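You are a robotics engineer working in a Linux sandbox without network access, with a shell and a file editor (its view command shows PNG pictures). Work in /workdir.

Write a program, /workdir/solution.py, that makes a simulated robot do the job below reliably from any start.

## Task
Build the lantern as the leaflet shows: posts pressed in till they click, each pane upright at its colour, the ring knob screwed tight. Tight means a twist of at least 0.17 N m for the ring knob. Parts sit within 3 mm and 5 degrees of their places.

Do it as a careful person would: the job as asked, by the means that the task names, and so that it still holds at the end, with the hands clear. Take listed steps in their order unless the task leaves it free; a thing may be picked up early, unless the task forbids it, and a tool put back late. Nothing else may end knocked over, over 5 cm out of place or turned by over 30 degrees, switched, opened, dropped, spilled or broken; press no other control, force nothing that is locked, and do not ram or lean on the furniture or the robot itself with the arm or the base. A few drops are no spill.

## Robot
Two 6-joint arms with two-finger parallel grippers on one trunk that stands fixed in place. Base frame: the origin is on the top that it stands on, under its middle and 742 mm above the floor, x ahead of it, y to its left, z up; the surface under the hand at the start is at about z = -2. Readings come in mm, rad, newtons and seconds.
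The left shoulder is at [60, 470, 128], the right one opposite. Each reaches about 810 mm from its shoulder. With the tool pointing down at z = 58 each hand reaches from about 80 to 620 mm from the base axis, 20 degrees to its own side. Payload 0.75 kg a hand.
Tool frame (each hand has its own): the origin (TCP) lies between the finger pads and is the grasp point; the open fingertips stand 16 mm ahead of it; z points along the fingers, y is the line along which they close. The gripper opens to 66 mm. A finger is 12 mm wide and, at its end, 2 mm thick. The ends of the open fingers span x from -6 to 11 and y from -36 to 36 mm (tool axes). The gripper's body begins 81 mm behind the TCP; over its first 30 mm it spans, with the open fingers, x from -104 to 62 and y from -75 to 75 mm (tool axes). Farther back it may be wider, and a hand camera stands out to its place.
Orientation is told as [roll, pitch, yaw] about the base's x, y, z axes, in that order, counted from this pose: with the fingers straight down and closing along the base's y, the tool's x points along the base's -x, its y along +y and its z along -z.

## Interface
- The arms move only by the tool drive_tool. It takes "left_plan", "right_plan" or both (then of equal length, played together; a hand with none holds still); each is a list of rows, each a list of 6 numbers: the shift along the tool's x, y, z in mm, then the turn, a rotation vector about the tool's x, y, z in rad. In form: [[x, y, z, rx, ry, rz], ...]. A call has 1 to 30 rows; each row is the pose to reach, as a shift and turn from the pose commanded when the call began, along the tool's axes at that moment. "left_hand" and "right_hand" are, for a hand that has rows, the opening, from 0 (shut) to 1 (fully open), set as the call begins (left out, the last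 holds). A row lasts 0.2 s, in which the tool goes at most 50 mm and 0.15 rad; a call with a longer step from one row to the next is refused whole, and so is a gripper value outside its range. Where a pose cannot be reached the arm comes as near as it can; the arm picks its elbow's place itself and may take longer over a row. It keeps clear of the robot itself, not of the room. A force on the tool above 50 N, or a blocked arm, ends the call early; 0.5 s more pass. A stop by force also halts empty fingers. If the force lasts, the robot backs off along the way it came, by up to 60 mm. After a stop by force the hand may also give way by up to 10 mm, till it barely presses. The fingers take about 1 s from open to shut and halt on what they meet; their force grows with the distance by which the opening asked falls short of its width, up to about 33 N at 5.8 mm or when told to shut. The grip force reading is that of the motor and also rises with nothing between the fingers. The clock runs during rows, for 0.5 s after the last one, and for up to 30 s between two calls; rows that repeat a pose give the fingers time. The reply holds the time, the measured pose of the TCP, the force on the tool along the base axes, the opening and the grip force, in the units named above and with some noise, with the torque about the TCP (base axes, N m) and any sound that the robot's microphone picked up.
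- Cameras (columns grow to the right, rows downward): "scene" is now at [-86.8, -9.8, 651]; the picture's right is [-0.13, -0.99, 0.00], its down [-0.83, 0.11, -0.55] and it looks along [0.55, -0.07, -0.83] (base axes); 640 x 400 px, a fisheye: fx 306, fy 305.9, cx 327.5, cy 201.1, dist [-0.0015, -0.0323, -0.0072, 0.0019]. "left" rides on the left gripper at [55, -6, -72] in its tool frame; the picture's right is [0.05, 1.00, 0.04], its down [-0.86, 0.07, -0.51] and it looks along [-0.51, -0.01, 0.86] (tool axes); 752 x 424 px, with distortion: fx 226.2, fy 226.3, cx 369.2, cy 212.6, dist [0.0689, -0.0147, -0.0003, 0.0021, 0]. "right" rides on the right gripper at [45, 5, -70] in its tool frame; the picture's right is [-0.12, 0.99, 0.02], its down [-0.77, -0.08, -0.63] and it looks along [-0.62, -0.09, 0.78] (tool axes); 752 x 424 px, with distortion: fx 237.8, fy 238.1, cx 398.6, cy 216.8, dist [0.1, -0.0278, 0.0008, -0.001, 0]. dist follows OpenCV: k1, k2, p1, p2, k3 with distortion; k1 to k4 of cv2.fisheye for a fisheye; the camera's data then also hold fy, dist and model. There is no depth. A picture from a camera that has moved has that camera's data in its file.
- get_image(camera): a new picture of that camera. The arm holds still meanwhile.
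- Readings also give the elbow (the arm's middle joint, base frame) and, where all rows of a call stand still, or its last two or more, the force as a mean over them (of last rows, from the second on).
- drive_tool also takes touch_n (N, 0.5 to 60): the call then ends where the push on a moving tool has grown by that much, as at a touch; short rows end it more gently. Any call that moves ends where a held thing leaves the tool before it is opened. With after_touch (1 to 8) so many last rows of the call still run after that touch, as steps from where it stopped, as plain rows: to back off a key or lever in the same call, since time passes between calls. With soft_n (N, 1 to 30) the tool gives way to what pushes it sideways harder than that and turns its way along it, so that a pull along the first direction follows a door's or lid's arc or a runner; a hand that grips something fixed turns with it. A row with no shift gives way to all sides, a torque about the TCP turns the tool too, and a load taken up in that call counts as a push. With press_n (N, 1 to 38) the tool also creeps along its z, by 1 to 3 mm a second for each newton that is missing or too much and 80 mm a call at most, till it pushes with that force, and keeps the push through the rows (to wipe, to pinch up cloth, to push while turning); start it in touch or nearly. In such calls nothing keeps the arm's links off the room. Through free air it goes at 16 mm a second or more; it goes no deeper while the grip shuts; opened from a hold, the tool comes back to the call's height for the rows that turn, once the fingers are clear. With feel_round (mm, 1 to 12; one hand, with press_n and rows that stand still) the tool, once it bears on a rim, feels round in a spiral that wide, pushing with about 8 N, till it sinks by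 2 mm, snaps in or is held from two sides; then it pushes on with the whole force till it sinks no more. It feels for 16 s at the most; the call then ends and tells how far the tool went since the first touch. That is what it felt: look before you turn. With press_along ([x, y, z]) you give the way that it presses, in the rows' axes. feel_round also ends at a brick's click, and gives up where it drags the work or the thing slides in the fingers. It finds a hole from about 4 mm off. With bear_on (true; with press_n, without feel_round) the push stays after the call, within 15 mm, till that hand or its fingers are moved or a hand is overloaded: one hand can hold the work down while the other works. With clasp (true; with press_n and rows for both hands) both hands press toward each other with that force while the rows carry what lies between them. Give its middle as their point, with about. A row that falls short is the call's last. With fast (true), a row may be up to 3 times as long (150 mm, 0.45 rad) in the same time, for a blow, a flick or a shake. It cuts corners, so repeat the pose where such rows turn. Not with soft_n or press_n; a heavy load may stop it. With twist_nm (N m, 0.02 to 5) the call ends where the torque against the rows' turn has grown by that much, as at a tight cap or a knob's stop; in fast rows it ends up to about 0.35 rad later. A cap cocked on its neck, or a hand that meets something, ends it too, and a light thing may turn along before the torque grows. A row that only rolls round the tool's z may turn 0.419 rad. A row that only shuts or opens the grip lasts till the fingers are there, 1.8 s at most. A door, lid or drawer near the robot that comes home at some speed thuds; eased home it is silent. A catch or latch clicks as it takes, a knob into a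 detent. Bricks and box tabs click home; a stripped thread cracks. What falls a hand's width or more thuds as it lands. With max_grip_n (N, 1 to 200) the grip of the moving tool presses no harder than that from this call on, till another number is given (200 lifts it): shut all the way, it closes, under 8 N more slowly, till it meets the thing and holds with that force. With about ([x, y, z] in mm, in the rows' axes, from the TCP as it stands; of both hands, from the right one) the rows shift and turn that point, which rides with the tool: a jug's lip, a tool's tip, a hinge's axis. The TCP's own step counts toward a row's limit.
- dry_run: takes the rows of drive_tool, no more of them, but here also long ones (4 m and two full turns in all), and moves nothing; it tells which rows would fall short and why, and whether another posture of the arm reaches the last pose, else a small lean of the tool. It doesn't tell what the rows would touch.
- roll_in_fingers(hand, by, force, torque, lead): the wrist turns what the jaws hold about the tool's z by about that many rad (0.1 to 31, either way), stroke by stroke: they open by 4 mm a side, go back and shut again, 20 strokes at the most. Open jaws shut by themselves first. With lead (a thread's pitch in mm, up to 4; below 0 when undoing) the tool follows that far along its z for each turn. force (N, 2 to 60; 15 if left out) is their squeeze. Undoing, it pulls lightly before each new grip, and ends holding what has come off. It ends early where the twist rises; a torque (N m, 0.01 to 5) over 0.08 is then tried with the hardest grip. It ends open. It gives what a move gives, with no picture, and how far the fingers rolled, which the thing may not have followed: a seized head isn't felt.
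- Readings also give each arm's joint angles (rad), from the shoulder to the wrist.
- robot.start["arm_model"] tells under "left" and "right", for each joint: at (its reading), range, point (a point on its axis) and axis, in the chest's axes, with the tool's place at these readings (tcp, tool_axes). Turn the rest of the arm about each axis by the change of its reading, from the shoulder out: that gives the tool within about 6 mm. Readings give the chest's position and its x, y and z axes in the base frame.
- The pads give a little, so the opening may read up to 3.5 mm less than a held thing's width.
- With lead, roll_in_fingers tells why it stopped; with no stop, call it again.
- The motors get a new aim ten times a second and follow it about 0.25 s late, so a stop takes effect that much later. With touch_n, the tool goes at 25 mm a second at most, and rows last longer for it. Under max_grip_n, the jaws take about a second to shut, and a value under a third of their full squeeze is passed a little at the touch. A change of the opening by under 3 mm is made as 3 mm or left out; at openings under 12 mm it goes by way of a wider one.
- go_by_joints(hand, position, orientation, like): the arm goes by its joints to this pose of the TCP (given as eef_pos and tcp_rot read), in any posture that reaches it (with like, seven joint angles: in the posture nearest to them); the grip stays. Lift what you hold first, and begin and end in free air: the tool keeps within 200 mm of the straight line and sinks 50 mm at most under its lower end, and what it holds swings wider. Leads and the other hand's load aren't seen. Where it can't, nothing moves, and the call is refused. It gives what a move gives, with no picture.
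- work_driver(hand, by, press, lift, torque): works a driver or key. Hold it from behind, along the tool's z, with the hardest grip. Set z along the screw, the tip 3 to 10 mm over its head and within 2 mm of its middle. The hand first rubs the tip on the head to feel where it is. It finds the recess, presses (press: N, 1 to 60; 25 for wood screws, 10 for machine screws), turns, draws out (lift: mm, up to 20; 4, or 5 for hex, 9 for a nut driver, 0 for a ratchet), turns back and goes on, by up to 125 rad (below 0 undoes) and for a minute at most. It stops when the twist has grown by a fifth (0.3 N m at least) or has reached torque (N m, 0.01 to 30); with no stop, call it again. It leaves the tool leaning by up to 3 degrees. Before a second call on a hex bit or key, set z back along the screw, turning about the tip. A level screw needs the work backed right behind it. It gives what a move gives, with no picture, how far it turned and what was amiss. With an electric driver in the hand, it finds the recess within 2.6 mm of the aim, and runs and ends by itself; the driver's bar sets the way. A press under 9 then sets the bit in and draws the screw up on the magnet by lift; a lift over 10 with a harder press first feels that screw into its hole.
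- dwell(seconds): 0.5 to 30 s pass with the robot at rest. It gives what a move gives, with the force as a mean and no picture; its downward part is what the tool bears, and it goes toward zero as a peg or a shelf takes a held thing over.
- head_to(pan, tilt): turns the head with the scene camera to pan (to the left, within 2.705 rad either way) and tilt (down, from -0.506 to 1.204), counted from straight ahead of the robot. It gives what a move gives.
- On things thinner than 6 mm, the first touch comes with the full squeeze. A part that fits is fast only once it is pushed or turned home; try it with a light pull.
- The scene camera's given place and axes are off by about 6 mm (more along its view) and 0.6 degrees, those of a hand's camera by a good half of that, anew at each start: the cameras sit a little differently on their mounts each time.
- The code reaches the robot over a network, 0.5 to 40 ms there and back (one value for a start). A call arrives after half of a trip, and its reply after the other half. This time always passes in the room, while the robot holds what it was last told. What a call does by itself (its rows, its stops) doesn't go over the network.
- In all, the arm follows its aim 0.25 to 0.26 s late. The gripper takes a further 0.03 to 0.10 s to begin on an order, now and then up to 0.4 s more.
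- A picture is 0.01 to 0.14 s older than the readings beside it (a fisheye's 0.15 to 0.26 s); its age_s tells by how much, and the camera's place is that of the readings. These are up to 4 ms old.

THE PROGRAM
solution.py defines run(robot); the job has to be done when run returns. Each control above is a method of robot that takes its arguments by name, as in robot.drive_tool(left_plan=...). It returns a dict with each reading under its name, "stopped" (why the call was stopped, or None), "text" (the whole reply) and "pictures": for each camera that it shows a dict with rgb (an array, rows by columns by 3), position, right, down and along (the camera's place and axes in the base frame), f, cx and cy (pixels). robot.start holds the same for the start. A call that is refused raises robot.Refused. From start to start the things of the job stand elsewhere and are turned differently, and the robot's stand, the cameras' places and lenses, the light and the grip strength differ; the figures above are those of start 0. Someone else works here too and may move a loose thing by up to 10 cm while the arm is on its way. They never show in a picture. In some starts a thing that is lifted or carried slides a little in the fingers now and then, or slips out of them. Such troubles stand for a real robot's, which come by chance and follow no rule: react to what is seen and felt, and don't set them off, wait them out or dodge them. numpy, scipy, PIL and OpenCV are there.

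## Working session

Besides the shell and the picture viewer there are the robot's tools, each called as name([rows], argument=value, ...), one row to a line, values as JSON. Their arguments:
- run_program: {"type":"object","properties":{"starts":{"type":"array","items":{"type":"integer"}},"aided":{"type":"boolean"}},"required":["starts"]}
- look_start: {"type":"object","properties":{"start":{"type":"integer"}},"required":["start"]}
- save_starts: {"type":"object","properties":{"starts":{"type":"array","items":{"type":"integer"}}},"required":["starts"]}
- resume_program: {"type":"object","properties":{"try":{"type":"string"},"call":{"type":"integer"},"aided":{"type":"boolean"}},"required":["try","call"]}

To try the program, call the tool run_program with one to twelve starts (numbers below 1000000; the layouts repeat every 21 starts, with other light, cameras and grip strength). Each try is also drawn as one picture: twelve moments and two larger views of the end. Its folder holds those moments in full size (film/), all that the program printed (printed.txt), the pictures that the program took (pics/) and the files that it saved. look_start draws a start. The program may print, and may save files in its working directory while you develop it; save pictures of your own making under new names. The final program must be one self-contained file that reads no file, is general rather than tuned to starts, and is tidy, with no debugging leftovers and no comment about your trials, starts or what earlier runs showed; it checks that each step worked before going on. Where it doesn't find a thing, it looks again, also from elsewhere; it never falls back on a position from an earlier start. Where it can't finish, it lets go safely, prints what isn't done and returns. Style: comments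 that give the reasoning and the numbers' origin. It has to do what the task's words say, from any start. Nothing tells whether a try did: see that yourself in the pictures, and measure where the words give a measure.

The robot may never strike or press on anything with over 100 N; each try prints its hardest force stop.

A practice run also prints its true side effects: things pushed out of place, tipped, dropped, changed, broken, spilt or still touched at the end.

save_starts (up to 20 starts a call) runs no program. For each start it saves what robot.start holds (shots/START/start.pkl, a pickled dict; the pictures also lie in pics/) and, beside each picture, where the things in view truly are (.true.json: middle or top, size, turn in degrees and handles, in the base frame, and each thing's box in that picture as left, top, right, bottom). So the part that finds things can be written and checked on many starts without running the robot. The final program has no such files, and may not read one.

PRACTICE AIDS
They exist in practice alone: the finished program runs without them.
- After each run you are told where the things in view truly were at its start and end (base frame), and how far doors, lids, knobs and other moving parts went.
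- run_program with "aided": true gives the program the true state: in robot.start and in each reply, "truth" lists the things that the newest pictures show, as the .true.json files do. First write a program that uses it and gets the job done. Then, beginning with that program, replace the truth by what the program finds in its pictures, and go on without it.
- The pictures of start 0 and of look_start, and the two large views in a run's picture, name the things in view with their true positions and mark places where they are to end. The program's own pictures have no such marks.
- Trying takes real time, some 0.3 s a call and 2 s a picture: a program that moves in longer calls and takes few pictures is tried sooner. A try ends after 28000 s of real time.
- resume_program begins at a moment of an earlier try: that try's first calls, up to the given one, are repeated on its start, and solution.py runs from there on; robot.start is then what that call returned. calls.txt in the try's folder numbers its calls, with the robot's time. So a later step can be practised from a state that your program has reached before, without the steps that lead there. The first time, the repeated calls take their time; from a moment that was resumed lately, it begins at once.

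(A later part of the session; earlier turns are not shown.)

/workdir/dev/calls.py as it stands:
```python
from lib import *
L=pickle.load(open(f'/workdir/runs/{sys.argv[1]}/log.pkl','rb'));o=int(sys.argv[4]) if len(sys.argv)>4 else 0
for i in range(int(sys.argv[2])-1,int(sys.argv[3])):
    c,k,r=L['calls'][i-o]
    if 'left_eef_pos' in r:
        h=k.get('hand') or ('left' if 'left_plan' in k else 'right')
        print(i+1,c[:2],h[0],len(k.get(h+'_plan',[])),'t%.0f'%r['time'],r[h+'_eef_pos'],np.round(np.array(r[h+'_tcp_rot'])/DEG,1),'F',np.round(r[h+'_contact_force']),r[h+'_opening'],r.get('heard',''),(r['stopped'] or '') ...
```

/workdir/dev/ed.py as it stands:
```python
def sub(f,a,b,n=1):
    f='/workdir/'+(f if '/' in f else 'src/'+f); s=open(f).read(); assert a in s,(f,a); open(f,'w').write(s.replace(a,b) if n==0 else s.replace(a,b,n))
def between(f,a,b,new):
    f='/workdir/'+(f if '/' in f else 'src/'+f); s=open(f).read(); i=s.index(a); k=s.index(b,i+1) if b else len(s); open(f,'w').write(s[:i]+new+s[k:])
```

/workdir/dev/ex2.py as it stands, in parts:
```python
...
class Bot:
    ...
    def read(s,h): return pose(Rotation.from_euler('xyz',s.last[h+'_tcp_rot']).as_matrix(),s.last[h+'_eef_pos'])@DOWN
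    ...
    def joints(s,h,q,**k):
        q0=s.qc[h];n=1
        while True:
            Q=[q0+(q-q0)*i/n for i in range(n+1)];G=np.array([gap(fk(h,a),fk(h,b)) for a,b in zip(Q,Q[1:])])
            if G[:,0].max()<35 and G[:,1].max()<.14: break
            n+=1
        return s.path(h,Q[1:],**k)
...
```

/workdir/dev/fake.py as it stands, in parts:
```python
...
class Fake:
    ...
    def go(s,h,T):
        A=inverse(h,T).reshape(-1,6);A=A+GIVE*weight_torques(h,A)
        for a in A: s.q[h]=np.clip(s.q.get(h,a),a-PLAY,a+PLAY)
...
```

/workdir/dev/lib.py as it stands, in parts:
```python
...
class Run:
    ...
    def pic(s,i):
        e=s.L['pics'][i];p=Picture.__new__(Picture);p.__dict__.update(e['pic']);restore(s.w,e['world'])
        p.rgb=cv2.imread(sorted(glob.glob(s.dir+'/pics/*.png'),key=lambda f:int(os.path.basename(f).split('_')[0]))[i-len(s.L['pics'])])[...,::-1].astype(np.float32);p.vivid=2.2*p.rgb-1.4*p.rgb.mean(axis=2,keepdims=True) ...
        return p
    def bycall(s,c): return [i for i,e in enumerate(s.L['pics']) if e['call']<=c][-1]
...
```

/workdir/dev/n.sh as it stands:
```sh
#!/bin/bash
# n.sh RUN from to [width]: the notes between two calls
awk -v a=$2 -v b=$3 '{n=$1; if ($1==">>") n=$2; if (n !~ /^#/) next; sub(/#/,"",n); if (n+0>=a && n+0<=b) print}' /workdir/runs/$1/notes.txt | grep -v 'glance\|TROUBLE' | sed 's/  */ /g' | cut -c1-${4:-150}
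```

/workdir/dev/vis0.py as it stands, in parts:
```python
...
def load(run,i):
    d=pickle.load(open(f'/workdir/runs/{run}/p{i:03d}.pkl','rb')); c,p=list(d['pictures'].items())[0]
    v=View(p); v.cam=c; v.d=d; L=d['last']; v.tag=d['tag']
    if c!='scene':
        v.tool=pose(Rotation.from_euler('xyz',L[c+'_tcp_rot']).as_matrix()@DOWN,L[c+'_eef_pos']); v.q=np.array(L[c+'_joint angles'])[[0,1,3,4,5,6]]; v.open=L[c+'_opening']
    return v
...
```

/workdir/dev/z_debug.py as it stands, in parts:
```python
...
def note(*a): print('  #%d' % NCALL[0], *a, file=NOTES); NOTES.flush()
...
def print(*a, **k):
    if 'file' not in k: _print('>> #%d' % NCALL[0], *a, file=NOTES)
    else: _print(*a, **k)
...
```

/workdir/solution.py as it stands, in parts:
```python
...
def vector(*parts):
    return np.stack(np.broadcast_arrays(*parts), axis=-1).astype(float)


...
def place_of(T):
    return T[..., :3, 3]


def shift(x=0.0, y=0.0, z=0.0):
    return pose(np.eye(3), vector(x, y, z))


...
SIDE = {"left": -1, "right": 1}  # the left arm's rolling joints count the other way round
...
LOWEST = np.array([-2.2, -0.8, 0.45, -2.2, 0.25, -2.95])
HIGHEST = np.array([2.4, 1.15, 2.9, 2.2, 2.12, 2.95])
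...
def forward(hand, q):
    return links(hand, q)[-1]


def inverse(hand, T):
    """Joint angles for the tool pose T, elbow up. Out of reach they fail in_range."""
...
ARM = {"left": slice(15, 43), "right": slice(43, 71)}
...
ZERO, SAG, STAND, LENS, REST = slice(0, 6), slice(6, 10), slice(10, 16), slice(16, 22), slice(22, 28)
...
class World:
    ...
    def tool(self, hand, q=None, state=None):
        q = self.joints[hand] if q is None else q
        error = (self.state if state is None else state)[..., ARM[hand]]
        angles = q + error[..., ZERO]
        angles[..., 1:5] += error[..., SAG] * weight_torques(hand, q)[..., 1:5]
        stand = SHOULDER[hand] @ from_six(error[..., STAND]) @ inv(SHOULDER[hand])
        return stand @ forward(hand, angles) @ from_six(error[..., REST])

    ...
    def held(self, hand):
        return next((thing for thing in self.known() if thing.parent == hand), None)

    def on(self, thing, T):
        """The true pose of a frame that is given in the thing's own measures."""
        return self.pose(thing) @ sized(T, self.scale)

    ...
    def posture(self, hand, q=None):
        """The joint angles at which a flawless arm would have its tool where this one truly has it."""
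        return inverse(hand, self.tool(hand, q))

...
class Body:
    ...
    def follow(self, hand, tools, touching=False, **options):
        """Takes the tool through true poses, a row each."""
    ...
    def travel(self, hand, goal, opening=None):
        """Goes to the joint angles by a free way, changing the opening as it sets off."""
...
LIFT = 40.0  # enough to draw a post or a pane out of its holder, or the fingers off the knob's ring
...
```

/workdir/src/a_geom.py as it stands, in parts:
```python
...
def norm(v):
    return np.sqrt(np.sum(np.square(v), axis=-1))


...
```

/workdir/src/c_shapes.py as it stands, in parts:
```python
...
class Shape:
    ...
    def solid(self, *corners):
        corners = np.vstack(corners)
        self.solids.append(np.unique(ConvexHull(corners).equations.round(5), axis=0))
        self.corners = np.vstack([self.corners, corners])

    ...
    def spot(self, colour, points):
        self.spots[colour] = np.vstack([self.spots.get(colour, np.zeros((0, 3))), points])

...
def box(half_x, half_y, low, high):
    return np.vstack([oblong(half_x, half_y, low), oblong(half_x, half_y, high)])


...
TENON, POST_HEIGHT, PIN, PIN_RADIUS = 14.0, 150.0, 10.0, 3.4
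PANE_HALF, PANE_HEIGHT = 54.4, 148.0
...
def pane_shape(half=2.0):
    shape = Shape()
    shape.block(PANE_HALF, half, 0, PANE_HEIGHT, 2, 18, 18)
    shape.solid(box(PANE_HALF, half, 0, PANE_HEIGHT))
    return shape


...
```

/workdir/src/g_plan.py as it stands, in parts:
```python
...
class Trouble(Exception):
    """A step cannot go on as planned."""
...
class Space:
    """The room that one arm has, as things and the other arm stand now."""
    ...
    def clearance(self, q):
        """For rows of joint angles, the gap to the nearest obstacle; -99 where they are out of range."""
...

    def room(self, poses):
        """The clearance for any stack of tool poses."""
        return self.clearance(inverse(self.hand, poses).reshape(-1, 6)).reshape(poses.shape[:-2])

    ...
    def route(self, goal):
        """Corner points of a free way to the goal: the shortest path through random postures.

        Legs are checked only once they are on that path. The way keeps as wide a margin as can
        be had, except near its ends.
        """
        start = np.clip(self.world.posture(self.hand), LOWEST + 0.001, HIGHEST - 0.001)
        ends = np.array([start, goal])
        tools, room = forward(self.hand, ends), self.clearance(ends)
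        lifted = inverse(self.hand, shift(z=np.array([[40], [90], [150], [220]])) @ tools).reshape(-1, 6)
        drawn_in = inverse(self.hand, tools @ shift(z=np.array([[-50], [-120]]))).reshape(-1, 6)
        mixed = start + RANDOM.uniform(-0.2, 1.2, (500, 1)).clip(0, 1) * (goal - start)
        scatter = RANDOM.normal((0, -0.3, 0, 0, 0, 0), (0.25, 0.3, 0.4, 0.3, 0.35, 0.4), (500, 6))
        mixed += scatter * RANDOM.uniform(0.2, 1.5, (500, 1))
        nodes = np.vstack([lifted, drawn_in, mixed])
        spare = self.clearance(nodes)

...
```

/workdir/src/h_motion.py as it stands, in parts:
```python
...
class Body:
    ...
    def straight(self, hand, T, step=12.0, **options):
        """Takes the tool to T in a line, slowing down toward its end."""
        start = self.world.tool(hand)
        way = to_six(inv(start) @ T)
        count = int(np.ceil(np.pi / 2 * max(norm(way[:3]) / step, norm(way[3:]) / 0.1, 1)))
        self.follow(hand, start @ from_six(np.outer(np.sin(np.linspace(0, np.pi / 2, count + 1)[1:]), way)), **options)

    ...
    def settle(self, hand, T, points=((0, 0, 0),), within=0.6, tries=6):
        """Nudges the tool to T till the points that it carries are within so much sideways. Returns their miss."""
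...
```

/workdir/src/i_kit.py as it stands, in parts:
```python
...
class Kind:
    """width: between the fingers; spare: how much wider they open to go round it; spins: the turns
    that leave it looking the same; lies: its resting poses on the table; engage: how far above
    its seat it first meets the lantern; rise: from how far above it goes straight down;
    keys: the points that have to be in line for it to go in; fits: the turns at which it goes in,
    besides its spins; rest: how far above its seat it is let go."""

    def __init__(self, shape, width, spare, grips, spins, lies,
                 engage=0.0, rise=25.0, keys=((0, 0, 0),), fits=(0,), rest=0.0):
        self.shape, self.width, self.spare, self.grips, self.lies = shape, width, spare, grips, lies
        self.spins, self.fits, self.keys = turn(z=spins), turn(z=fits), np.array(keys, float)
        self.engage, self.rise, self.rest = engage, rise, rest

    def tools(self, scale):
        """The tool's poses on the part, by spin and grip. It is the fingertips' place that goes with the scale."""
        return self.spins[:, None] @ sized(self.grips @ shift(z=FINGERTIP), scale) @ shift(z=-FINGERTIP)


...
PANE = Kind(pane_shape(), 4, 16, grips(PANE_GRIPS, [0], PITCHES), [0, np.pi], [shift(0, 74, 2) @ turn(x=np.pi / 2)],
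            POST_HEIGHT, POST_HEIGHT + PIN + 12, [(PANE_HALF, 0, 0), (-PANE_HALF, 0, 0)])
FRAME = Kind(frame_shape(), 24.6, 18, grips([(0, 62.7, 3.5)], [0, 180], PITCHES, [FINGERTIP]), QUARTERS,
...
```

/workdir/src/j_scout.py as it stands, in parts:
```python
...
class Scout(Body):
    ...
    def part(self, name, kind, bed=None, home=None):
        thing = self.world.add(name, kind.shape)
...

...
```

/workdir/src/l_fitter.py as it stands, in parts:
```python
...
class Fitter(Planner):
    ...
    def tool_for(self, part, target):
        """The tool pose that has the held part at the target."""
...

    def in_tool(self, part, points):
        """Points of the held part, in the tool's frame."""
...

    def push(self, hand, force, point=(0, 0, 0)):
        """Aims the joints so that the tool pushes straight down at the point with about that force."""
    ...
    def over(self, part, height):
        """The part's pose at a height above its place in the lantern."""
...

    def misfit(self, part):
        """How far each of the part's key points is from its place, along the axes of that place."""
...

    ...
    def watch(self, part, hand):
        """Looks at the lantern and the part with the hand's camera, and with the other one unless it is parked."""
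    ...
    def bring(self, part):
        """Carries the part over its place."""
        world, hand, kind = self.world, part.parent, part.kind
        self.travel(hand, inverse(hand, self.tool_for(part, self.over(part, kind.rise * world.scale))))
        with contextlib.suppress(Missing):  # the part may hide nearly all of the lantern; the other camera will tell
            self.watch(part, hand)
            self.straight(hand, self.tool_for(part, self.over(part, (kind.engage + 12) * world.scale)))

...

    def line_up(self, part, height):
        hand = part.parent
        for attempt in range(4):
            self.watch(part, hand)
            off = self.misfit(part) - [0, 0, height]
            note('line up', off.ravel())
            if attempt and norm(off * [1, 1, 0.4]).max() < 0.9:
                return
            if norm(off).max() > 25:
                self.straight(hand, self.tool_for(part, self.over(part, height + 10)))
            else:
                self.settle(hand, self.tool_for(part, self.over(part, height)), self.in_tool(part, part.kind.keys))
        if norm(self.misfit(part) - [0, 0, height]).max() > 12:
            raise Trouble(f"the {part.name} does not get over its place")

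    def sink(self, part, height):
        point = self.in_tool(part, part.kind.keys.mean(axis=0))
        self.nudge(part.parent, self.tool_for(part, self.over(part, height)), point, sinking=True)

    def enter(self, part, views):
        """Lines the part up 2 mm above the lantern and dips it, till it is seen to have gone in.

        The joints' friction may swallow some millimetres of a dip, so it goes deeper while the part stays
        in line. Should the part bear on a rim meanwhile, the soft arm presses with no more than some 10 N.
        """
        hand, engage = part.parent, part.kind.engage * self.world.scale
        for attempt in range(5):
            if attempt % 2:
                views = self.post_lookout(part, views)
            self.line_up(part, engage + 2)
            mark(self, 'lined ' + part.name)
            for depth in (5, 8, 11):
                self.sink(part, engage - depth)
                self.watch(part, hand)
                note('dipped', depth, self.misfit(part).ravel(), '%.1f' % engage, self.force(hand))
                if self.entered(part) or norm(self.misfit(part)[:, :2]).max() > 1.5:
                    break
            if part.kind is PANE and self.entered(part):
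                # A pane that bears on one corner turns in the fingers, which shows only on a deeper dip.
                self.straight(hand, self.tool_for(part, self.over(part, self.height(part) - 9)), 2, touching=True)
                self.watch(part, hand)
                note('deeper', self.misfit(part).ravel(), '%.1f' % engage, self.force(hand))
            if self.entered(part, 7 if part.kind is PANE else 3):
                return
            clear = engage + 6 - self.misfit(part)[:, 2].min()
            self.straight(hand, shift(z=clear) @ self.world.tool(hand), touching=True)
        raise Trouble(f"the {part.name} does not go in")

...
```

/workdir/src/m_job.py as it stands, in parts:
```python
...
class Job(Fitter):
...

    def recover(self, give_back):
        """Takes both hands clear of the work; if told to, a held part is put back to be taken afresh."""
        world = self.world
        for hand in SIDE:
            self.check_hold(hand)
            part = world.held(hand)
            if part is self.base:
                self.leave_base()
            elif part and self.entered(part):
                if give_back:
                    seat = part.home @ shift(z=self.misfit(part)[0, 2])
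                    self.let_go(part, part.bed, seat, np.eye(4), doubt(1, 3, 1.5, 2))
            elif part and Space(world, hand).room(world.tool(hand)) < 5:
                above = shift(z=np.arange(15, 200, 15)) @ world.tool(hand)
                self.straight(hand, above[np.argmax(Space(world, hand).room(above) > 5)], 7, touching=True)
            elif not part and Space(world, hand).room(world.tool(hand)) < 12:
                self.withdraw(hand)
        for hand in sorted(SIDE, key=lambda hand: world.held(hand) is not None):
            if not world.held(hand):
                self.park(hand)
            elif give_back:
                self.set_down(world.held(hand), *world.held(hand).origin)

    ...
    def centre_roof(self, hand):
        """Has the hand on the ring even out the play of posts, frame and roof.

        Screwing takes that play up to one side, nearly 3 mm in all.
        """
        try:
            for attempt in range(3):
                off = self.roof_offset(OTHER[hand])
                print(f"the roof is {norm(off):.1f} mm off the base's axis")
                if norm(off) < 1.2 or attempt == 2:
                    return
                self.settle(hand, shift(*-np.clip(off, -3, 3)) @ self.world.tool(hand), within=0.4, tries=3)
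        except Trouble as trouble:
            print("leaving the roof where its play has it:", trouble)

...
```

```bash
cd /workdir/dev; sed -n 1,314p ../src/e_world.py
```

```text
# ----------------------------------------------------------------------------
# What is where: one Kalman filter over the robot's own errors and the things' poses
# ----------------------------------------------------------------------------

# The state's layout, and for each part the standard deviation before anything is seen.
SCALE, TABLE = 0, 1
FIT = slice(2, 9)  # what a single fit may be off by, in pose and scale, however many edges it has
SCENE = slice(9, 15)
ARM = {"left": slice(15, 43), "right": slice(43, 71)}
FIT_DOUBT = [0.12, 0.12, 0.12, 0.0015, 0.0015, 0.0015, 0.002]
SCENE_DOUBT = [5, 5, 9, 0.009, 0.009, 0.009]
# Within an arm's part: the joints' zero points, their sag under the arm's weight, how the arm sits
# on its stand, how the camera sits on the hand, and a rest that changes from posture to posture.
ZERO, SAG, STAND, LENS, REST = slice(0, 6), slice(6, 10), slice(10, 16), slice(16, 22), slice(22, 28)
REST_DOUBT = np.array([0.35, 0.35, 0.35, 0.002, 0.002, 0.002])
ARM_DOUBT = np.r_[0.016, 0.012, 0.012, 0.042, 0.038, 0.05, 0.002, 0.003, 0.008, 0.006,
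                  2.5, 2.5, 2.5, 0.009, 0.009, 0.003, 2.5, 2.5, 5, 0.006, 0.006, 0.006, REST_DOUBT]
LINK_MASSES = {1: (0.8, (15, 0, 200)), 2: (0.35, (0, 0, 100)), 3: (0.4, (0, 0, -50)), 5: (0.8, (0, 0, 75))}


def weight_torques(hand, q):
    """The torque (N m) of the arm's own weight on each joint."""
    frames, torques = links(hand, q), []
    for joint, axis in enumerate((2, 1, 1, 2, 1, 2)):
        moment = sum(mass * (apply(frames[link], middle) - place_of(frames[joint]))
                     for link, (mass, middle) in LINK_MASSES.items() if link >= joint)
        sign = SIDE[hand] if axis == 2 else 1
        torques.append(9.81e-3 * sign * np.sum(np.cross(UP, moment) * frames[joint][..., :3, axis], axis=-1))
    return vector(*torques)


def doubt(across, up, tilt, yaw):
    """Standard deviations of a pose, from mm and degrees."""
    return np.array([across, across, up, tilt * DEG, tilt * DEG, yaw * DEG])


class Thing:
    """Its pose is that of its parent, times seat, times the filter's correction, times lie.

    The parent is the table (None), a hand (its name) or another thing. A part of the lantern
    has a kind, and belongs at the pose home on the thing that is its bed; once checked there, it
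    is built. Its origin is the parent, seat and lie from which it was last taken.
    """

    def __init__(self, name, shape, states):
        self.name, self.shape, self.states = name, shape, states
        self.kind = self.bed = self.home = self.origin = None
        self.parent, self.seat, self.lie, self.scaled = None, np.eye(4), np.eye(4), True
        self.known = self.seen_close = self.built = False


class World:
    def __init__(self, mounts):
        self.mounts = mounts  # each hand camera in its tool's frame, as the robot tells it
        self.spread = np.diag(np.r_[0.05, 5, FIT_DOUBT, SCENE_DOUBT, ARM_DOUBT, ARM_DOUBT] ** 2)
        self.state = np.zeros(len(self.spread))
        self.state[[SCALE, TABLE]] = 1, -4
        self.things, self.joints, self.openings, self.table_end = [], {}, {}, None
        self.fingers, self.leaflet = self.add("fingers", None), self.add("leaflet", leaflet_shape())
        self.fingers.scaled = self.leaflet.scaled = False

    @property
    def scale(self):
        return self.state[SCALE]

    @property
    def table(self):
        return self.state[TABLE]

    def add(self, name, shape):
        self.things.append(Thing(name, shape, slice(len(self.state), len(self.state) + 6)))
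        self.state, self.spread = np.pad(self.state, (0, 6)), np.pad(self.spread, (0, 6))
        return self.things[-1]

    def known(self):
        return [thing for thing in self.things if thing.known]

    def forget(self, states, deviations):
        self.state[states], self.spread[states], self.spread[:, states] = 0, 0, 0
        self.loosen(states, deviations)

    def loosen(self, states, deviations):
        self.spread[states, states] += np.diag(np.square(deviations))

    def put(self, thing, parent, seat, deviations, lie=np.eye(4)):
        thing.parent, thing.seat, thing.lie, thing.known = parent, seat, lie, thing is not self.fingers
        self.forget(thing.states, deviations)

    def beliefs(self):
        return self.state.copy(), self.spread.copy(), [dict(vars(thing)) for thing in self.things]

    def take_back(self, beliefs):
        self.state, self.spread = beliefs[0].copy(), beliefs[1].copy()
        for thing, fields in zip(self.things, beliefs[2]):
            vars(thing).update(fields)

    @contextlib.contextmanager
    def supposing(self):
        """Whatever is put or seen within this block is taken back at its end."""
        before = self.beliefs()
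        try:
            yield
        finally:
            self.take_back(before)

    def moved(self, hand, q, opening):
        """Takes in an arm's readings. The farther it went, the less of its rest error stays."""
        kept = np.exp(-norm(q - self.joints.get(hand, q)) / 1.5)
        rest = slice(ARM[hand].start + REST.start, ARM[hand].stop)
        self.state[rest] *= kept
        self.spread[rest] *= kept
        self.spread[:, rest] *= kept
        self.loosen(rest, REST_DOUBT * np.sqrt(1 - kept ** 2))
        self.joints[hand], self.openings[hand] = q, opening

    # -- True poses, for the filter's state or for a stack of states

    def tool(self, hand, q=None, state=None):
        q = self.joints[hand] if q is None else q
        error = (self.state if state is None else state)[..., ARM[hand]]
        angles = q + error[..., ZERO]
        angles[..., 1:5] += error[..., SAG] * weight_torques(hand, q)[..., 1:5]
        stand = SHOULDER[hand] @ from_six(error[..., STAND]) @ inv(SHOULDER[hand])
        return stand @ forward(hand, angles) @ from_six(error[..., REST])

    def joints_for(self, hand, T):
        """The joint readings at which the tool truly is at T."""
        q = wanted = inverse(hand, T)
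        for _ in range(4):
            q = q + wrap(wanted - inverse(hand, self.tool(hand, q)))
        return q

    def lens(self, hand, state=None):
        return self.mounts[hand] @ from_six((self.state if state is None else state)[..., ARM[hand]][..., LENS])

    def camera(self, picture, state=None):
        if picture.camera == "scene":
            return picture.given @ from_six((self.state if state is None else state)[..., SCENE])
        return self.tool(picture.camera, picture.joints[picture.camera], state) @ self.lens(picture.camera, state)

    def pose(self, thing, joints=None, state=None):
        state = self.state if state is None else state
        if thing.parent is None:
            seat = shift(z=state[..., TABLE]) @ thing.seat
        elif thing.parent in SIDE:
            seat = self.tool(thing.parent, (joints or self.joints)[thing.parent], state) @ thing.seat
        else:
            seat = self.pose(thing.parent, joints, state) @ sized(thing.seat, state[..., SCALE])
        return seat @ from_six(state[..., thing.states]) @ sized(thing.lie, state[..., SCALE])

    def size(self, thing):
        return self.scale if thing.scaled else 1.0

    def whole(self, thing):
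        """The thing and all that is built onto it."""
        children = [other for other in self.things if other.built and other.parent is thing]
        return [thing] + [part for child in children for part in self.whole(child)]

    def held(self, hand):
        return next((thing for thing in self.known() if thing.parent == hand), None)

    def on(self, thing, T):
        """The true pose of a frame that is given in the thing's own measures."""
        return self.pose(thing) @ sized(T, self.scale)

    def arm_balls(self, hand, frames, opening):
        parts = [carried(frames[link], balls) for link, balls in LINK_BALLS.items()]
        parts.append(carried(frames[-1], hand_balls(opening, place_of(self.lens(hand)))))
        return np.concatenate(parts, axis=-2)

    def posture(self, hand, q=None):
        """The joint angles at which a flawless arm would have its tool where this one truly has it."""
        return inverse(hand, self.tool(hand, q))

    def standing_arm(self, hand, q, opening):
        return self.arm_balls(hand, links(hand, self.posture(hand, q)), opening)

    # -- Seeing

    def hidden(self, picture, points, thing=None):
        """Whether an arm or another thing lies between each point and the camera."""
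        eye = place_of(self.camera(picture))
        hidden = np.zeros(len(points), bool)
        for hand, q in picture.joints.items():
            if hand == picture.camera:
                to_tool = inv(self.tool(hand, q))
                hidden |= fingers_shape(picture.openings[hand]).hides(apply(to_tool, points), apply(to_tool, eye), 1.0)
            else:
                hidden |= behind_balls(points, eye, self.standing_arm(hand, q, picture.openings[hand]), 2.0)
        for other in self.known():
            if other is not thing:
                to_other, size = inv(self.pose(other, picture.joints)), self.size(other)
                hidden |= other.shape.hides(apply(to_other, points) / size, apply(to_other, eye) / size, 1.0)
        return hidden

    def relation(self, picture, thing, state):
        """The thing's pose in the camera's frame, its scale, and how these seven change with the state."""
        step = 1e-5
        states = state + step * np.eye(len(state) + 1, len(state), -1)
        T = inv(self.camera(picture, states)) @ self.pose(thing, picture.joints, states)
        T = T @ from_six(states[:, FIT][:, :6])
        scales = (states[:, SCALE] if thing.scaled else 1) + states[:, FIT][:, 6]
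        return T[0], scales[0], np.c_[to_six(inv(T[0]) @ T[1:]), scales[1:] - scales[0]].T / step

    def visible_edges(self, picture, thing, T, scale):
        """The whole thing's edge points that show at the pose T in the camera's frame, and their normals there."""
        parts, points, ways = self.whole(thing), [], []
        # What hides parts of a whole is mostly its other parts, and those are known only at the pose believed so far.
        in_room = self.camera(picture) @ T if len(parts) == 1 else self.pose(thing, picture.joints)
        for part in parts:
            within, shape = sized(inv(self.pose(thing)) @ self.pose(part), 1 / scale), part.shape
            eye = apply(inv(within), place_of(inv(T)) / scale)
            outline = shape.outline(eye)
            seen = picture.shows(apply(T, apply(within, outline) * scale)) & ~shape.hides(outline, eye, -0.15)
            seen &= abs(np.sum(unit(eye - outline) * shape.ways, axis=1)) < 0.995
            if thing is not self.fingers:
                seen[seen] = ~self.hidden(picture, apply(in_room, apply(within, outline[seen]) * scale), part)
            points.append(apply(within, outline[seen]))
            ways.append(shape.ways[seen] @ within[:3, :3].T)
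        points, ways = np.vstack(points), np.vstack(ways)
        along = picture.project(apply(T, (points + 0.1 * ways) * scale)) - picture.project(apply(T, points * scale))
        return points, unit(along)[:, ::-1] * [-1, 1]

    def see(self, picture, thing, least=0.55):
        """Fits the thing's edges to the picture. If they fit, the filter learns from it.

        Returns the share of its edges that match, 0 if it is not seen, or None if too little of it is in view.
        """
        self.forget(FIT, FIT_DOUBT)
        T, scale, J = self.relation(picture, thing, self.state)
        points, normals = self.visible_edges(picture, thing, T, scale)
        if len(points) < (18 if len(self.whole(thing)) == 1 else 50):
            return None
        change = search_edges(picture, T, scale, points, normals, J @ self.spread @ J.T)
        found, found_scale, state = T @ from_six(change[:6]), scale + change[6], self.state
        for _ in range(2):
            wanted = np.r_[to_six(inv(T) @ found), found_scale - scale] + J @ (state - self.state)
            state = self.state + self.spread @ J.T @ np.linalg.solve(J @ self.spread @ J.T, wanted)
            T, scale, J = self.relation(picture, thing, state)
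        for reach in (4, 3, 2, 2, 1.5):
            points, normals = self.visible_edges(picture, thing, T, scale) if reach != 2 else (points, normals)
            if len(points) < 15:
                return None
            pixels = projections(picture, T, scale, points, 1e-4 * np.eye(8, 7, -1))
            slopes = np.sum((pixels[1:] - pixels[0]) * normals, axis=2).T / 1e-4
            offsets, clearness = picture.nearest_edges(pixels[0], normals, reach)
            # Half a pixel of noise for each point, and less trust in those that stray.
            weights = clearness / (1 + (offsets / (0.4 * reach)) ** 2) ** 2 / 0.5 ** 2
            information = slopes.T @ (slopes * weights[:, None])
            pull = slopes.T @ (weights * offsets) + information @ J @ (state - self.state)
            gain = self.spread @ J.T @ np.linalg.inv(np.eye(7) + information @ J @ self.spread @ J.T)
            state, spread = self.state + gain @ pull, self.spread - gain @ information @ J @ self.spread
            T, scale, J = self.relation(picture, thing, state)
        change = J @ (state - self.state)
        surprise = change @ np.linalg.solve(J @ self.spread @ J.T, change)
        match = edge_match(picture, pixels[0], normals, offsets, clearness)
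        self.last = match, len(points), surprise, (T, scale)  # DEV
        if match < least or surprise > 45:
            return 0.0
        self.state, self.spread = state, (spread + spread.T) / 2
        thing.seen_close |= not picture.fisheye
        return match


def behind_balls(points, eye, balls, margin):
    """Whether one of the balls, grown by the margin, lies between each point and the eye."""
    rays = points - eye
    middles = balls[..., :3] - eye
    along = np.clip(unit(rays) @ np.swapaxes(middles, -1, -2), 0, norm(rays)[..., None])
    off = np.sum(middles ** 2, axis=-1)[..., None, :] - along * (2 * unit(rays) @ np.swapaxes(middles, -1, -2) - along)
    return np.any(off < (balls[..., 3] + margin) ** 2, axis=-1)


def projections(picture, T, scale, points, changes):
    """Where the points show for each change of pose and scale."""
    return picture.project(apply(T @ from_six(changes[:, :6]), points * (scale + changes[:, 6, None, None])))


def doubled(normals):
    return vector(normals[..., 0] ** 2 - normals[..., 1] ** 2, 2 * normals[..., 0] * normals[..., 1])


def edge_match(picture, pixels, normals, offsets, clearness):
    """The share of edge points that lie on an edge of the picture which runs their way."""
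    runs_along = np.sum(unit(sample(picture.grain(0.7), pixels[None])[0]) * doubled(normals), axis=1) > 0.75
    return np.mean(runs_along & (abs(offsets) < 1.0) & (clearness > 0.1))


def search_edges(picture, T, scale, points, normals, spread):
    """The change of pose and scale, within the spread, that lays the edges best on the picture's.

    Draws changes at random, keeps the best and draws again ever more closely round them.
    """
    chosen = np.unique(np.linspace(0, len(points) - 1, 90).astype(int))
    points, normals, root = points[chosen], normals[chosen], np.linalg.cholesky(spread + 1e-12 * np.eye(7))
    pixels = projections(picture, T, scale, points, np.vstack([np.zeros(7), 0.01 * root.T]))
    motion = np.sum((pixels[1:] - pixels[0]) * normals, axis=2) / 0.01
    power, modes = np.linalg.eigh(motion @ motion.T / len(points))
    sway, root = np.sqrt(np.maximum(power, 1e-9)), root @ modes  # pixels for a standard deviation of each mode
    if sway.max() < 0.8:
        return np.zeros(7)
    count = int(np.clip(60 * np.prod(np.maximum(sway / 1.5, 1)), 300, 5000))
    draws = np.vstack([np.zeros(7), 1.3 * RANDOM.normal(size=(count, 7))])
    for blur in (4, 3, 2.5, 2, 1.5, 1, 1):
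        if blur > max(sway.max() / 2, 1.5):
            continue
        grain = sample(picture.grain(blur), projections(picture, T, scale, points, draws @ root.T))
        score = np.mean(np.sum(grain * doubled(normals), axis=2), axis=1) - 0.004 * np.sum(draws ** 2, axis=1)
        best = draws[np.argsort(-score)[:25]]
        near = np.repeat(best, min(count // 12, 50), axis=0)
        draws = np.vstack([best, near + RANDOM.normal(size=near.shape) * np.minimum(0.6 * blur / sway, 0.5)])
    return root @ best[0]
```

```bash
cd /workdir/dev; ./n.sh 032_start123 760 785 200; python calls.py 032_start123 768 783; sed -n 60,100p lib.py; python - <<'E'
import pickle,numpy as np
L=pickle.load(open('/workdir/runs/032_start123/log.pkl','rb'))
for i in range(770,784):
    r=L['calls'][i][2]
    if 'right_eef_pos' in r: print(i+1,r['time'],r['right_eef_pos'],r['right_contact_force'],r['right_wrist_torque'],r['right_opening'],r['right_grip_force'])
E
```

```text
 #761 twist 0.14 0.998 [-1.2 -4. 12. ] 0.1 
 #762 twist 0.24 1.051 [ 0.5 -0.1 14.7] 0.1 
 #763 twist 0.29 1.085 [ 0.6 -1.3 12.9] 0.1 
 #764 twist 0.27 1.104 [ 0.6 0.1 14.1] 0.1 
 #765 twist 0.29 1.139 [-0.7 -3.5 11.4] 0.1 
 #766 twist 0.37 1.164 [ 2.2 2.6 17.6] 0.1 
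 #767 twist 0.36 1.187 [-0.9 -3.9 11.5] 0.1 
 #768 twist 0.34 1.214 [-0.5 -0.7 14.8] 0.1 
 #769 twist 0.33 1.238 [-0.5 -3.5 11. ] 0.1 
 #770 twist 0.36 1.260 [ 2.3 2.9 18.5] 0.1 
 #772 twist 0.25 1.255 [ 1.4 2. 25.4] 0.0 
 #773 twist 0.41 1.276 [ 0.6 -0.4 22.2] 0.0 
 #774 twist 0.65 1.283 [ 0.6 -3.9 18.3] 0.0 
>> #774 the ring knob took a twist of 0.65 N m, as the wrist reads it
 #778 drive_tool stopped in row 17 (right hand): the force on the tool passed its limit at 50 N (the readings are from after the stop); the commanded pose is now the measured one
>> #778 looking from elsewhere: the left arm was stopped: stopped in row 17 (right hand): the force on the tool passed its limit at 50 N (the readings are from after the stop); the commanded pose is n
>> #783 the roof is 1.0 mm off the base's axis
768 dr r 3 t1426 [192.9, -121.2, 312.3] [-0.1  1.3 -0.6] F [-0. -1. 15.] 0.1  
769 dr r 3 t1428 [192.9, -121.2, 312.3] [-0.1  1.3 -2. ] F [-0. -4. 11.] 0.1  
770 dr r 3 t1429 [192.9, -121.2, 312.3] [-0.1  1.3 -3.3] F [ 2.  3. 18.] 0.1  
771 dr r 6 t1430 [193.0, -121.3, 311.1] [-0.3  1.2 -2.8] F [-1. -4. 18.] 0.0  
772 dr r 3 t1432 [193.0, -121.2, 311.1] [-0.3  1.2 -3. ] F [ 1.  2. 25.] 0.0  
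773 dr r 3 t1433 [193.0, -121.2, 311.1] [-0.3  1.2 -4.2] F [ 1. -0. 22.] 0.0  
774 dr r 3 t1434 [192.9, -121.4, 311.1] [-0.4  1.2 -4.6] F [ 1. -4. 18.] 0.0  
775 dr r 6 t1436 [193.0, -121.4, 311.2] [-0.4  1.2 -3.9] F [1. 2. 4.] 0.0  
777 dr l 2 t1437 [312.3, 466.3, 378.5] [ -1.5 -16.8   3.9] F [-2.  0. -2.] 65.7  
778 dr l 27 t1442 [389.9, 200.5, 270.1] [-18.  -20.3 -67.5] F [ 8. -4.  3.] 65.7  stopped in row 17 (right hand): the forc
779 dr l 20 t1446 [322.8, -40.1, 111.2] [  39.3  -56.7 -174.1] F [-8.  8.  1.] 65.7  
780 go l 0 t1447 [322.8, -40.1, 111.2] [  39.3  -56.7 -174. ] F [ 1. -1. -2.] 65.7  
782 dr l 24 t1454 [137.5, 32.2, 182.2] [ -0.4 -34.8 -80.9] F [  2. -10.  -1.] 65.7  
    w.state, w.spread, w.mounts, w.joints, w.openings = d['state'].copy(), d['spread'].astype(float), d['mounts'], dict(d['joints']), dict(d['openings'])
    for t, e in zip(w.things, d['things']):
        t.__dict__.update(e)
        if 'built' not in e: t.built=isinstance(t.parent,int) and w.things[t.parent] is t.bed and t.name!='ring knob'
        if isinstance(t.parent, int): t.parent = w.things[t.parent]
        if t.origin and isinstance(t.origin[0], int): t.origin = (w.things[t.origin[0]],)+t.origin[1:]
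    w.table_end=d.get('table_end')
class Run:
    def __init__(s,name):
        from fake import Fake
        s.dir=sorted(glob.glob(f'/workdir/runs/{name}'))[-1];s.L=pickle.load(open(s.dir+'/log.pkl','rb'));s.j=Job(Fake(0));s.w=s.j.world
        s.marks=[pickle.loads(m) for m in s.L['marks']]
    def at(s,i):
        m=s.marks[i];restore(s.w,m['world']);s.j.__dict__.update(m['extra'])
        for h in SIDE: s.j.robot.T[h]=s.j.aim[h];s.j.robot.o[h]=s.w.openings[h]
        return s.j
    def pic(s,i):
        e=s.L['pics'][i];p=Picture.__new__(Picture);p.__dict__.update(e['pic']);restore(s.w,e['world'])
        p.rgb=cv2.imread(sorted(glob.glob(s.dir+'/pics/*.png'),key=lambda f:int(os.path.basename(f).split('_')[0]))[i-len(s.L['pics'])])[...,::-1].astype(np.float32);p.vivid=2.2*p.rgb-1.4*p.rgb.mean(axis=2,keepdims=True);p.grains={};p.call=e['call']
        return p
    def bycall(s,c): return [i for i,e in enumerate(s.L['pics']) if e['call']<=c][-1]
def topview(w,text='',k=.33):
    im=np.full((300,480,3),255,np.uint8);P=lambda p:np.c_[240-k*p[:,1],245-k*p[:,0]].round().astype(np.int32)
    for h in SIDE: cv2.circle(im,tuple(P(place_of(SHOULDER[h])[None])[0]),int(430*k),(200,200,200),1);cv2.polylines(im,[P(oblong(150,102,0)+[12,SHOULDER[h][1,3],0])],True,(90,90,90))
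    cv2.circle(im,(240,245),int(56*k),(90,90,90),1)
    for t in w.known():
        p=P(apply(w.pose(t),t.shape.corners*w.size(t)));cv2.polylines(im,[cv2.convexHull(p)],True,(0,0,200) if t.name=='base' else (160,60,0))
        if t.parent is None: cv2.putText(im,t.name.split()[-1][:5] if 'holder' not in t.name else '',tuple((p.mean(0)-[14,-3]).astype(int)),0,.35,(0,0,0))
    cv2.putText(im,text,(4,16),0,.6,(0,0,0));return im
771 1430.4 [193.0, -121.3, 311.1] [-1.4, -4.4, 18.4] [0.25, 0.18, 0.12] 0.0 32.5
772 1431.5 [193.0, -121.2, 311.1] [1.4, 2.0, 25.4] [-0.26, 0.28, 0.25] 0.0 32.1
773 1432.7 [193.0, -121.2, 311.1] [0.6, -0.4, 22.2] [-0.2, 0.29, 0.41] 0.0 32.5
774 1433.8 [192.9, -121.4, 311.1] [0.6, -3.9, 18.3] [0.21, 0.21, 0.65] 0.0 32.7
775 1435.5 [193.0, -121.4, 311.2] [0.6, 2.3, 4.1] [-0.03, 0.13, 0.18] 0.0 32.3
777 1437.0 [193.0, -121.4, 311.2] [1.5, 2.9, 3.1] [-0.01, 0.11, 0.15] 0.0 32.8
778 1441.5 [192.2, -121.3, 312.0] [2.4, 3.3, 2.4] [-0.22, 0.15, 0.01] 0.0 31.5
779 1446.0 [192.2, -121.2, 312.0] [2.3, 4.7, 2.5] [-0.24, 0.12, 0.03] 0.0 32.1
780 1446.8 [192.2, -121.2, 312.0] [1.5, 4.6, 2.3] [-0.24, 0.09, 0.0] 0.0 32.4
782 1453.6 [192.3, -121.1, 312.0] [2.0, 4.2, 2.2] [-0.19, 0.03, 0.0] 0.0 32.1
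784 1455.8 [192.3, -121.1, 312.0] [0.5, 3.3, 0.9] [-0.11, 0.15, 0.0] 0.0 32.3
```

```bash
cd /workdir/dev; sed -n 1,19p ../src/b_arm.py; cat > e_tmp.py <<'E'
from ed import *
# panes: kept above the pins till they are in line
sub('i_kit.py','''    besides its spins; rest: how far above its seat it is let go."""
''','''    besides its spins; rest: how far above its seat it is let go; guard: how high pins stand
    close beside its way in."""
''')
sub('i_kit.py','''fits=(0,), rest=0.0):''','''fits=(0,), rest=0.0, guard=0.0):''')
sub('i_kit.py','''self.engage, self.rise, self.rest = engage, rise, rest''','''self.engage, self.rise, self.rest, self.guard = engage, rise, rest, guard''')
sub('i_kit.py','''[(PANE_HALF, 0, 0), (-PANE_HALF, 0, 0)])''','''[(PANE_HALF, 0, 0), (-PANE_HALF, 0, 0)], guard=PIN)''')
sub('l_fitter.py','''(kind.engage + 12) * world.scale)))''','''(kind.engage + kind.guard + 12) * world.scale)))''')
between('l_fitter.py','    def line_up(self','    def sink(self','''    def line_up(self, part, height):
        """Brings the part to a height over its place. While it is well out of line it stays higher, lest it catch."""
        hand, safe = part.parent, height + part.kind.guard + 5
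        for attempt in range(6):
            self.watch(part, hand)
            off = self.misfit(part) - [0, 0, height]
            note('line up', off.ravel())
            if attempt and norm(off * [1, 1, 0.4]).max() < 0.9:
                return
            aside = norm(off[:, :2]).max()
            target = self.tool_for(part, self.over(part, safe if aside > 3 else height))
            if aside > 15 or off[:, 2].max() > 25 + part.kind.guard:
                self.straight(hand, self.tool_for(part, self.over(part, safe + 5)))
            elif aside > 3:
                self.settle(hand, target, self.in_tool(part, part.kind.keys), within=1.2, tries=3)
            else:
                self.settle(hand, target, self.in_tool(part, part.kind.keys))
                if attempt >= 3:
                    return
        raise Trouble(f"the {part.name} does not get in line with its place")

''')
E
echo
```

```text
# ----------------------------------------------------------------------------
# The arms. The link lengths are those of robot.start["arm_model"].
# ----------------------------------------------------------------------------

SIDE = {"left": -1, "right": 1}  # the left arm's rolling joints count the other way round
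OTHER = {"left": "right", "right": "left"}
SHOULDER = {hand: shift(60, -470 * side, 128) for hand, side in SIDE.items()}
ELBOW_OFFSET, LINK, HAND_LENGTH = 59.55, 300.0, 199.75
FINGERS_DOWN = pose(np.diag([-1.0, 1.0, -1.0]))
FULL_OPENING, FINGERTIP = 66.0, 16.3

# The joints' ranges less a margin. The elbow is never quite stretched, and the wrist stays
# bent to one side: where it is straight, its two rolling joints would have to whirl round.
LOWEST = np.array([-2.2, -0.8, 0.45, -2.2, 0.25, -2.95])
HIGHEST = np.array([2.4, 1.15, 2.9, 2.2, 2.12, 2.95])


def links(hand, q):
    """The frames of the six links and of the tool at the joint angles q."""
```

```bash
cd /workdir/dev; cat > e_tmp.py <<'E'
from ed import *
sub('i_kit.py','''    besides its spins; rest: how far above its seat it is let go."""
''','''    besides its spins; rest: how far above its seat it is let go; guard: the height of the pins
    that it has to pass before it meets the lantern."""
''')
sub('i_kit.py','''fits=(0,), rest=0.0):''','''fits=(0,), rest=0.0, guard=0.0):''')
sub('i_kit.py','''self.engage, self.rise, self.rest = engage, rise, rest''','''self.engage, self.rise, self.rest, self.guard = engage, rise, rest, guard''')
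sub('i_kit.py','''[(PANE_HALF, 0, 0), (-PANE_HALF, 0, 0)])''','''[(PANE_HALF, 0, 0), (-PANE_HALF, 0, 0)], guard=PIN)''')
sub('l_fitter.py','''(kind.engage + 12) * world.scale)))''','''(kind.engage + kind.guard + 12) * world.scale)))''')
between('l_fitter.py','    def line_up(self','    def sink(self','''    def line_up(self, part, height):
        """Brings the part to a height over its place. While it is well out of line it stays higher, lest it catch."""
        hand, clear = part.parent, height + part.kind.guard + 6
        for attempt in range(5):
            self.watch(part, hand)
            off = self.misfit(part) - [0, 0, height]
            note('line up', off.ravel())
            if attempt and norm(off * [1, 1, 0.4]).max() < 0.9:
                return
            if norm(off).max() > 25 + part.kind.guard:
                self.straight(hand, self.tool_for(part, self.over(part, clear + 4)))
            else:
                target = self.over(part, clear if norm(off[:, :2]).max() > 3 else height)
                self.settle(hand, self.tool_for(part, target), self.in_tool(part, part.kind.keys))
        if norm(self.misfit(part) - [0, 0, height]).max() > 12:
            raise Trouble(f"the {part.name} does not get over its place")

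''')
sub('l_fitter.py','''clear = engage + 6 - self.misfit(part)[:, 2].min()''','''clear = engage + part.kind.guard + 6 - self.misfit(part)[:, 2].min()''')
# range-safe escape and route ends
sub('g_plan.py','''    def room(self, poses):''','''    def within_range(self, q, margin):
        """The nearest joint angles that are so far inside their ranges, both truly and as they are read."""
        zero = self.world.state[ARM[self.hand]][ZERO]
        return np.clip(q, LOWEST + np.maximum(zero, 0) + margin, HIGHEST + np.minimum(zero, 0) - margin)

    def room(self, poses):''')
sub('g_plan.py','''        start = np.clip(self.world.posture(self.hand), LOWEST + 0.001, HIGHEST - 0.001)
        ends = np.array([start, goal])
''','''        ends = self.within_range(np.array([self.world.posture(self.hand), goal]), 0.001)
        if norm(ends[1] - goal) > 0.03:
            raise Trouble(f"the {self.hand} arm does not reach so far")
        start, goal = ends
''')
sub('m_job.py','''                above = shift(z=np.arange(15, 200, 15)) @ world.tool(hand)
                self.straight(hand, above[np.argmax(Space(world, hand).room(above) > 5)], 7, touching=True)
''','''                self.rise_clear(hand)
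''')
sub('m_job.py','''    def recover(self, give_back):''','''    def rise_clear(self, hand):
        """Takes the hand up till its load is clear of the work. Where a joint is at its end, the tool leans."""
        space = Space(self.world, hand)
        above = space.within_range(inverse(hand, shift(z=np.arange(6, 200, 6)) @ self.world.tool(hand)), 0.02)
        self.follow(hand, forward(hand, above[:np.argmax(space.clearance(above) > 5) + 2]), touching=True)

    def recover(self, give_back):''')
sub('c_shapes.py','''    shape.solid(box(PANE_HALF, half, 0, PANE_HEIGHT))
''','''    shape.solid(box(PANE_HALF, half, 0, PANE_HEIGHT))
    shape.spot("table", vector([-70, 70, 0, 0], 0, [74, 74, -15, PANE_HEIGHT + 15]))  # round it, should it lie flat
''')
sub('m_job.py','''        try:
            for attempt in range(3):
                off = self.roof_offset''','''        try:
            self.push(hand, 0)  # this lets off what is left of the twist
            for attempt in range(3):
                off = self.roof_offset''')
E
python e_tmp.py; ./build.sh; awk 'length>120' ../solution.py; python lint.py; python - <<'E'
import pickle
d=pickle.load(open('/workdir/shots/0/start.pkl','rb'));print([j['range'] for j in d['arm_model']['right']['joints']] if 'joints' in d['arm_model']['right'] else d['arm_model']['right'])
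E
cat full.py; cat t22.py | head -40; cat fake.py | head -50
```

```text
2467 solution.py
unused def run
{'at': [1.09746, 0.57613, 0.0, 0.75049, 0.00087, 1.83417, 1.0938], 'range': [[-3.05433, 3.05433], [-1.81514, 1.22173], [0.0, 0.0], [0.03491, 3.10669], [-3.05433, 3.05433], [-1.8326, 2.19911], [-3.05433, 3.05433]], 'point': [[60.0, -470.0, -48.0], [60.0, -470.0, 0.0], [60.0, -470.0, 0.0], [157.2, -280.1, 219.2], [245.7, -107.4, 267.5], [289.9, -21.0, 291.7], [288.9, -22.7, 187.0]], 'axis': [[0.0, 0.0, 1.0], [-0.8901, 0.4558, 0.0], [0.0, 0.0, 0.0], [-0.8901, 0.4558, 0.0], [0.4423, 0.8637, 0.2418], [-0.8902, 0.4556, 0.0009], [-0.0095, -0.0166, -0.9998]], 'slides': [False, False, False, False, False, False, False], 'tcp': [288.1, -24.3, 92.0], 'tool_axes': [[-1.0, -0.0031, 0.0088], [-0.0032, 0.9999, -0.0166], [-0.0087, -0.0166, -0.9998]]}
def trial(robot):
    Job(robot).build()
from lib import *
from fake import Fake
NAMES={'lantern base':'base','lantern candle':'candle','top frame':'frame','copper roof':'roof','ring knob':'knob','post holder':'post_holder','pane holder':'pane_holder'}
def staged(n,cls=None):
    R=Fake(n);j=(cls or Scout)(R);w=j.world;tr=shot(n)[2]
    if n<19 or n>20: tr+=[t for t in shot((n+21)%42)[2] if t['name'] in ('post holder','lantern leaflet') and not any(u['name']==t['name'] for u in tr)]
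    b=[t for t in tr if t['name']=='lantern base'][0];w.state[SCALE]=b['size'][0]/156;w.state[TABLE]=b['foot_top_z'][0]
    for t in tr:
        if t['name'] in NAMES:
            th=getattr(j,NAMES[t['name']]);w.put(th,None,standing(*t['centre'][:2],0,t['yaw']*DEG),np.ones(6)*1e-3,th.kind.lies[0] if th.kind else np.eye(4))
        if t['name']=='lantern leaflet': w.put(w.leaflet,None,standing(*t['centre'][:2],0,t['yaw']*DEG)@shift(y=-t['size'][1]/2),np.zeros(6))
    for p in j.posts+j.panes: p.known=p.parent.known
    for t in tr:
        if t['name'].endswith(' pane'):
            p=min(j.panes,key=lambda p:norm(place_of(w.pose(p))[:2]-t['centre'][:2]));p.name=t['name'];p.home=PANE_SEATS[t['name'].split()[0]]
    for h in SIDE: R.T[h]=forward(h,PARKED);j.aim[h]=R.T[h]
    if w.leaflet.known: w.table_end=table_end(w,j.pictures['scene'])
    j.take_in(R.rep())
    return j
if __name__=='__main__':
  for n in range(21):
    j=staged(n);w=j.world;B=w.pose(j.base);o=[]
    for p,S in zip(j.posts,POST_SEATS): p.home=S
    for p in j.posts+[j.candle]+j.panes+[j.frame,j.roof,j.knob]:
        if not p.known or p.home is None: o.append(' ?? ');continue
        k=p.kind;r=[]
        for h in SIDE:
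            sp=Space(w,h,min(66,k.width*w.scale+k.spare),[p],alone=True)
            a=ease(sp,k,w.pose(p),LIFT).max(0);b=ease(sp,k,w.on(j.base,p.home),k.rise).max(0);r.append((np.minimum(a,b).max(),h[0],a,b))
        best=max(r,key=lambda x:x[0])
        o.append('%s%d '%(best[1],min(best[0],9)) if best[0]>0 else ''.join(x[1] for x in r if x[2].max()>0)+'>'+''.join(x[1] for x in r if x[3].max()>0))
        if p is j.knob: o.append(' '.join(''.join('%d'%min(v,9) if v>0 else '.' for v in x[2]) for x in r)+' top %d %d'%(r[0][3][0],r[1][3][0]))
        w.put(p,j.base,p.home,np.zeros(6))
    print('%2d %4d %4d %3d'%(n,*B[:2,3],wrap(yaw_of(B),np.pi/2)/DEG),' '.join('%-4s'%x for x in o))
# a kinematic stand-in for the robot, to catch plain bugs: pictures are stale, fits are assumed right
from lib import *
import lib
class Fake:
    class Refused(Exception): pass
    def __init__(s,n):
        s.start=pickle.load(open(f'/workdir/shots/{n}/start.pkl','rb'));s.T={h:rd(s.start,h) for h in SIDE};s.o={h:66. for h in SIDE};s.n=0;s.rows=0;s.width=lambda h:0;s.q={}
    def go(s,h,T):
        A=inverse(h,T).reshape(-1,6);A=A+GIVE*weight_torques(h,A)
        for a in A: s.q[h]=np.clip(s.q.get(h,a),a-PLAY,a+PLAY)
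    def at(s,h): return forward(h,s.q[h]) if h in s.q else s.T[h]
    def rep(s):
        s.n+=1;r={k:v for k,v in s.start.items() if k!='pictures'};r['text']=''
        for h in SIDE: r[h+'_eef_pos']=place_of(s.at(h));r[h+'_tcp_rot']=Rotation.from_matrix((s.at(h)@FINGERS_DOWN)[:3,:3]).as_euler('xyz');r[h+'_opening']=s.o[h]
        return r
    def drive_tool(s,**k):
        for h in SIDE:
            if h+'_plan' in k:
                P=from_six(np.vstack([np.zeros(6),k[h+'_plan']]));d,a=gap(P[:-1],P[1:]);s.rows+=len(d)
                assert d.max()<50 and a.max()<.15 and len(d)<=30,(d.max(),a.max())
                s.go(h,s.T[h]@P);s.T[h]=s.T[h]@P[-1]
                if h+'_hand' in k: s.o[h]=max(66*k[h+'_hand'],s.width(h))
        return s.rep()
    def go_by_joints(s,hand,position,orientation,like): s.T[hand]=pose(Rotation.from_euler('xyz',orientation).as_matrix(),position)@FINGERS_DOWN;s.go(hand,s.T[hand]);return s.rep()
    def __getattr__(s,k): return lambda **a:s.rep()
    def get_image(s,camera):
        s.n+=1;d=dict(s.start['pictures'][camera])
        if camera in SIDE: T=s.T[camera]@inv(rd(s.start,camera))@given_pose(d);d.update(position=T[:3,3],right=T[:3,0],down=T[:3,1],along=T[:3,2])
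        return dict(text='',pictures={camera:d})
```

```bash
cd /workdir/dev; cat > e_tmp.py <<'E'
from ed import *
between('m_job.py','    def rise_clear(self','    def recover(self','''    def rise_clear(self, hand):
        """Takes the hand up till its load is clear of the work. Where a joint is at its end, the tool leans."""
        space, heights = Space(self.world, hand), np.arange(0, 200, 6)
        upright = inverse(hand, shift(z=heights) @ self.world.tool(hand))
        way = space.within_range(upright, 0.02)
        way += np.outer(np.interp(heights, [20, 60], [1, 0]), upright[0] - way[0])  # no swing while it may be caught
        self.follow(hand, forward(hand, way[1:np.argmax(space.clearance(way) > 5) + 3]), touching=True)

''')
sub('g_plan.py','if norm(ends[1] - goal) > 0.03:','if norm(ends[1] - goal) > 0.07:  # the margin that the ranges keep')
E
python e_tmp.py; cat > t55.py <<'E'
from lib import *
for n,c in ((124,546),(129,394),(132,483)):
    r=Run(f'032_start{n}');r.pic(r.bycall(c));w=r.w;j=r.j
    rep=r.L['calls'][c+(3 if n==124 else -3)][2]
    for h in SIDE: j.robot.T[h]=j.aim[h]=forward(h,w.joints[h]);j.robot.o[h]=w.openings[h]
    print(n,w.joints['right'],Space(w,'right').room(w.tool('right')),place_of(w.tool('right')))
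    j.rise_clear('right');p=w.held('right')
    print('  ',w.joints['right'],Space(w,'right').room(w.tool('right')),place_of(w.tool('right')))
    for f in (lambda:j.travel('right',inverse('right',j.tool_for(p,j.over(p,p.kind.rise)))),lambda:j.travel('right',inverse('right',j.tool_for(p,shift(z=LIFT)@w.on(*p.origin[:2]))))):
        try: f();print('   ok')
        except Trouble as t: print('  ',t)
E
python t55.py; ./build.sh; awk 'length>120' ../solution.py;  ./build.sh dev/full.py
```

```text
124 [ 1.33  0.55  0.58 -0.04  1.99 -2.19] 1.662155834639807 [190.1   -0.85 286.11]
   [ 1.33  0.58  0.5  -0.06  2.09 -2.21] 8.684910335874251 [189.09 -11.9  292.04]
   the right arm does not reach so far
   ok
129 [ 1.15  0.38  0.76  0.21  2.13 -2.21] -99.0 [192.44 -82.35 315.59]
   [ 1.15  0.55  0.41  0.26  2.14 -2.13] 14.316875801803526 [204.79 -34.9  327.88]
   the right arm does not reach so far
   ok
132 [ 1.76  0.25  1.16 -0.62  2.16  2.1 ] -99.0 [  97.98 -122.7   306.68]
   [ 1.76  0.34  0.79 -0.8   2.05  1.84] 6.8474877182682405 [116.89 -63.72 369.55]
   the right arm does not reach so far
   ok
2469 solution.py
2553 solution.py
```

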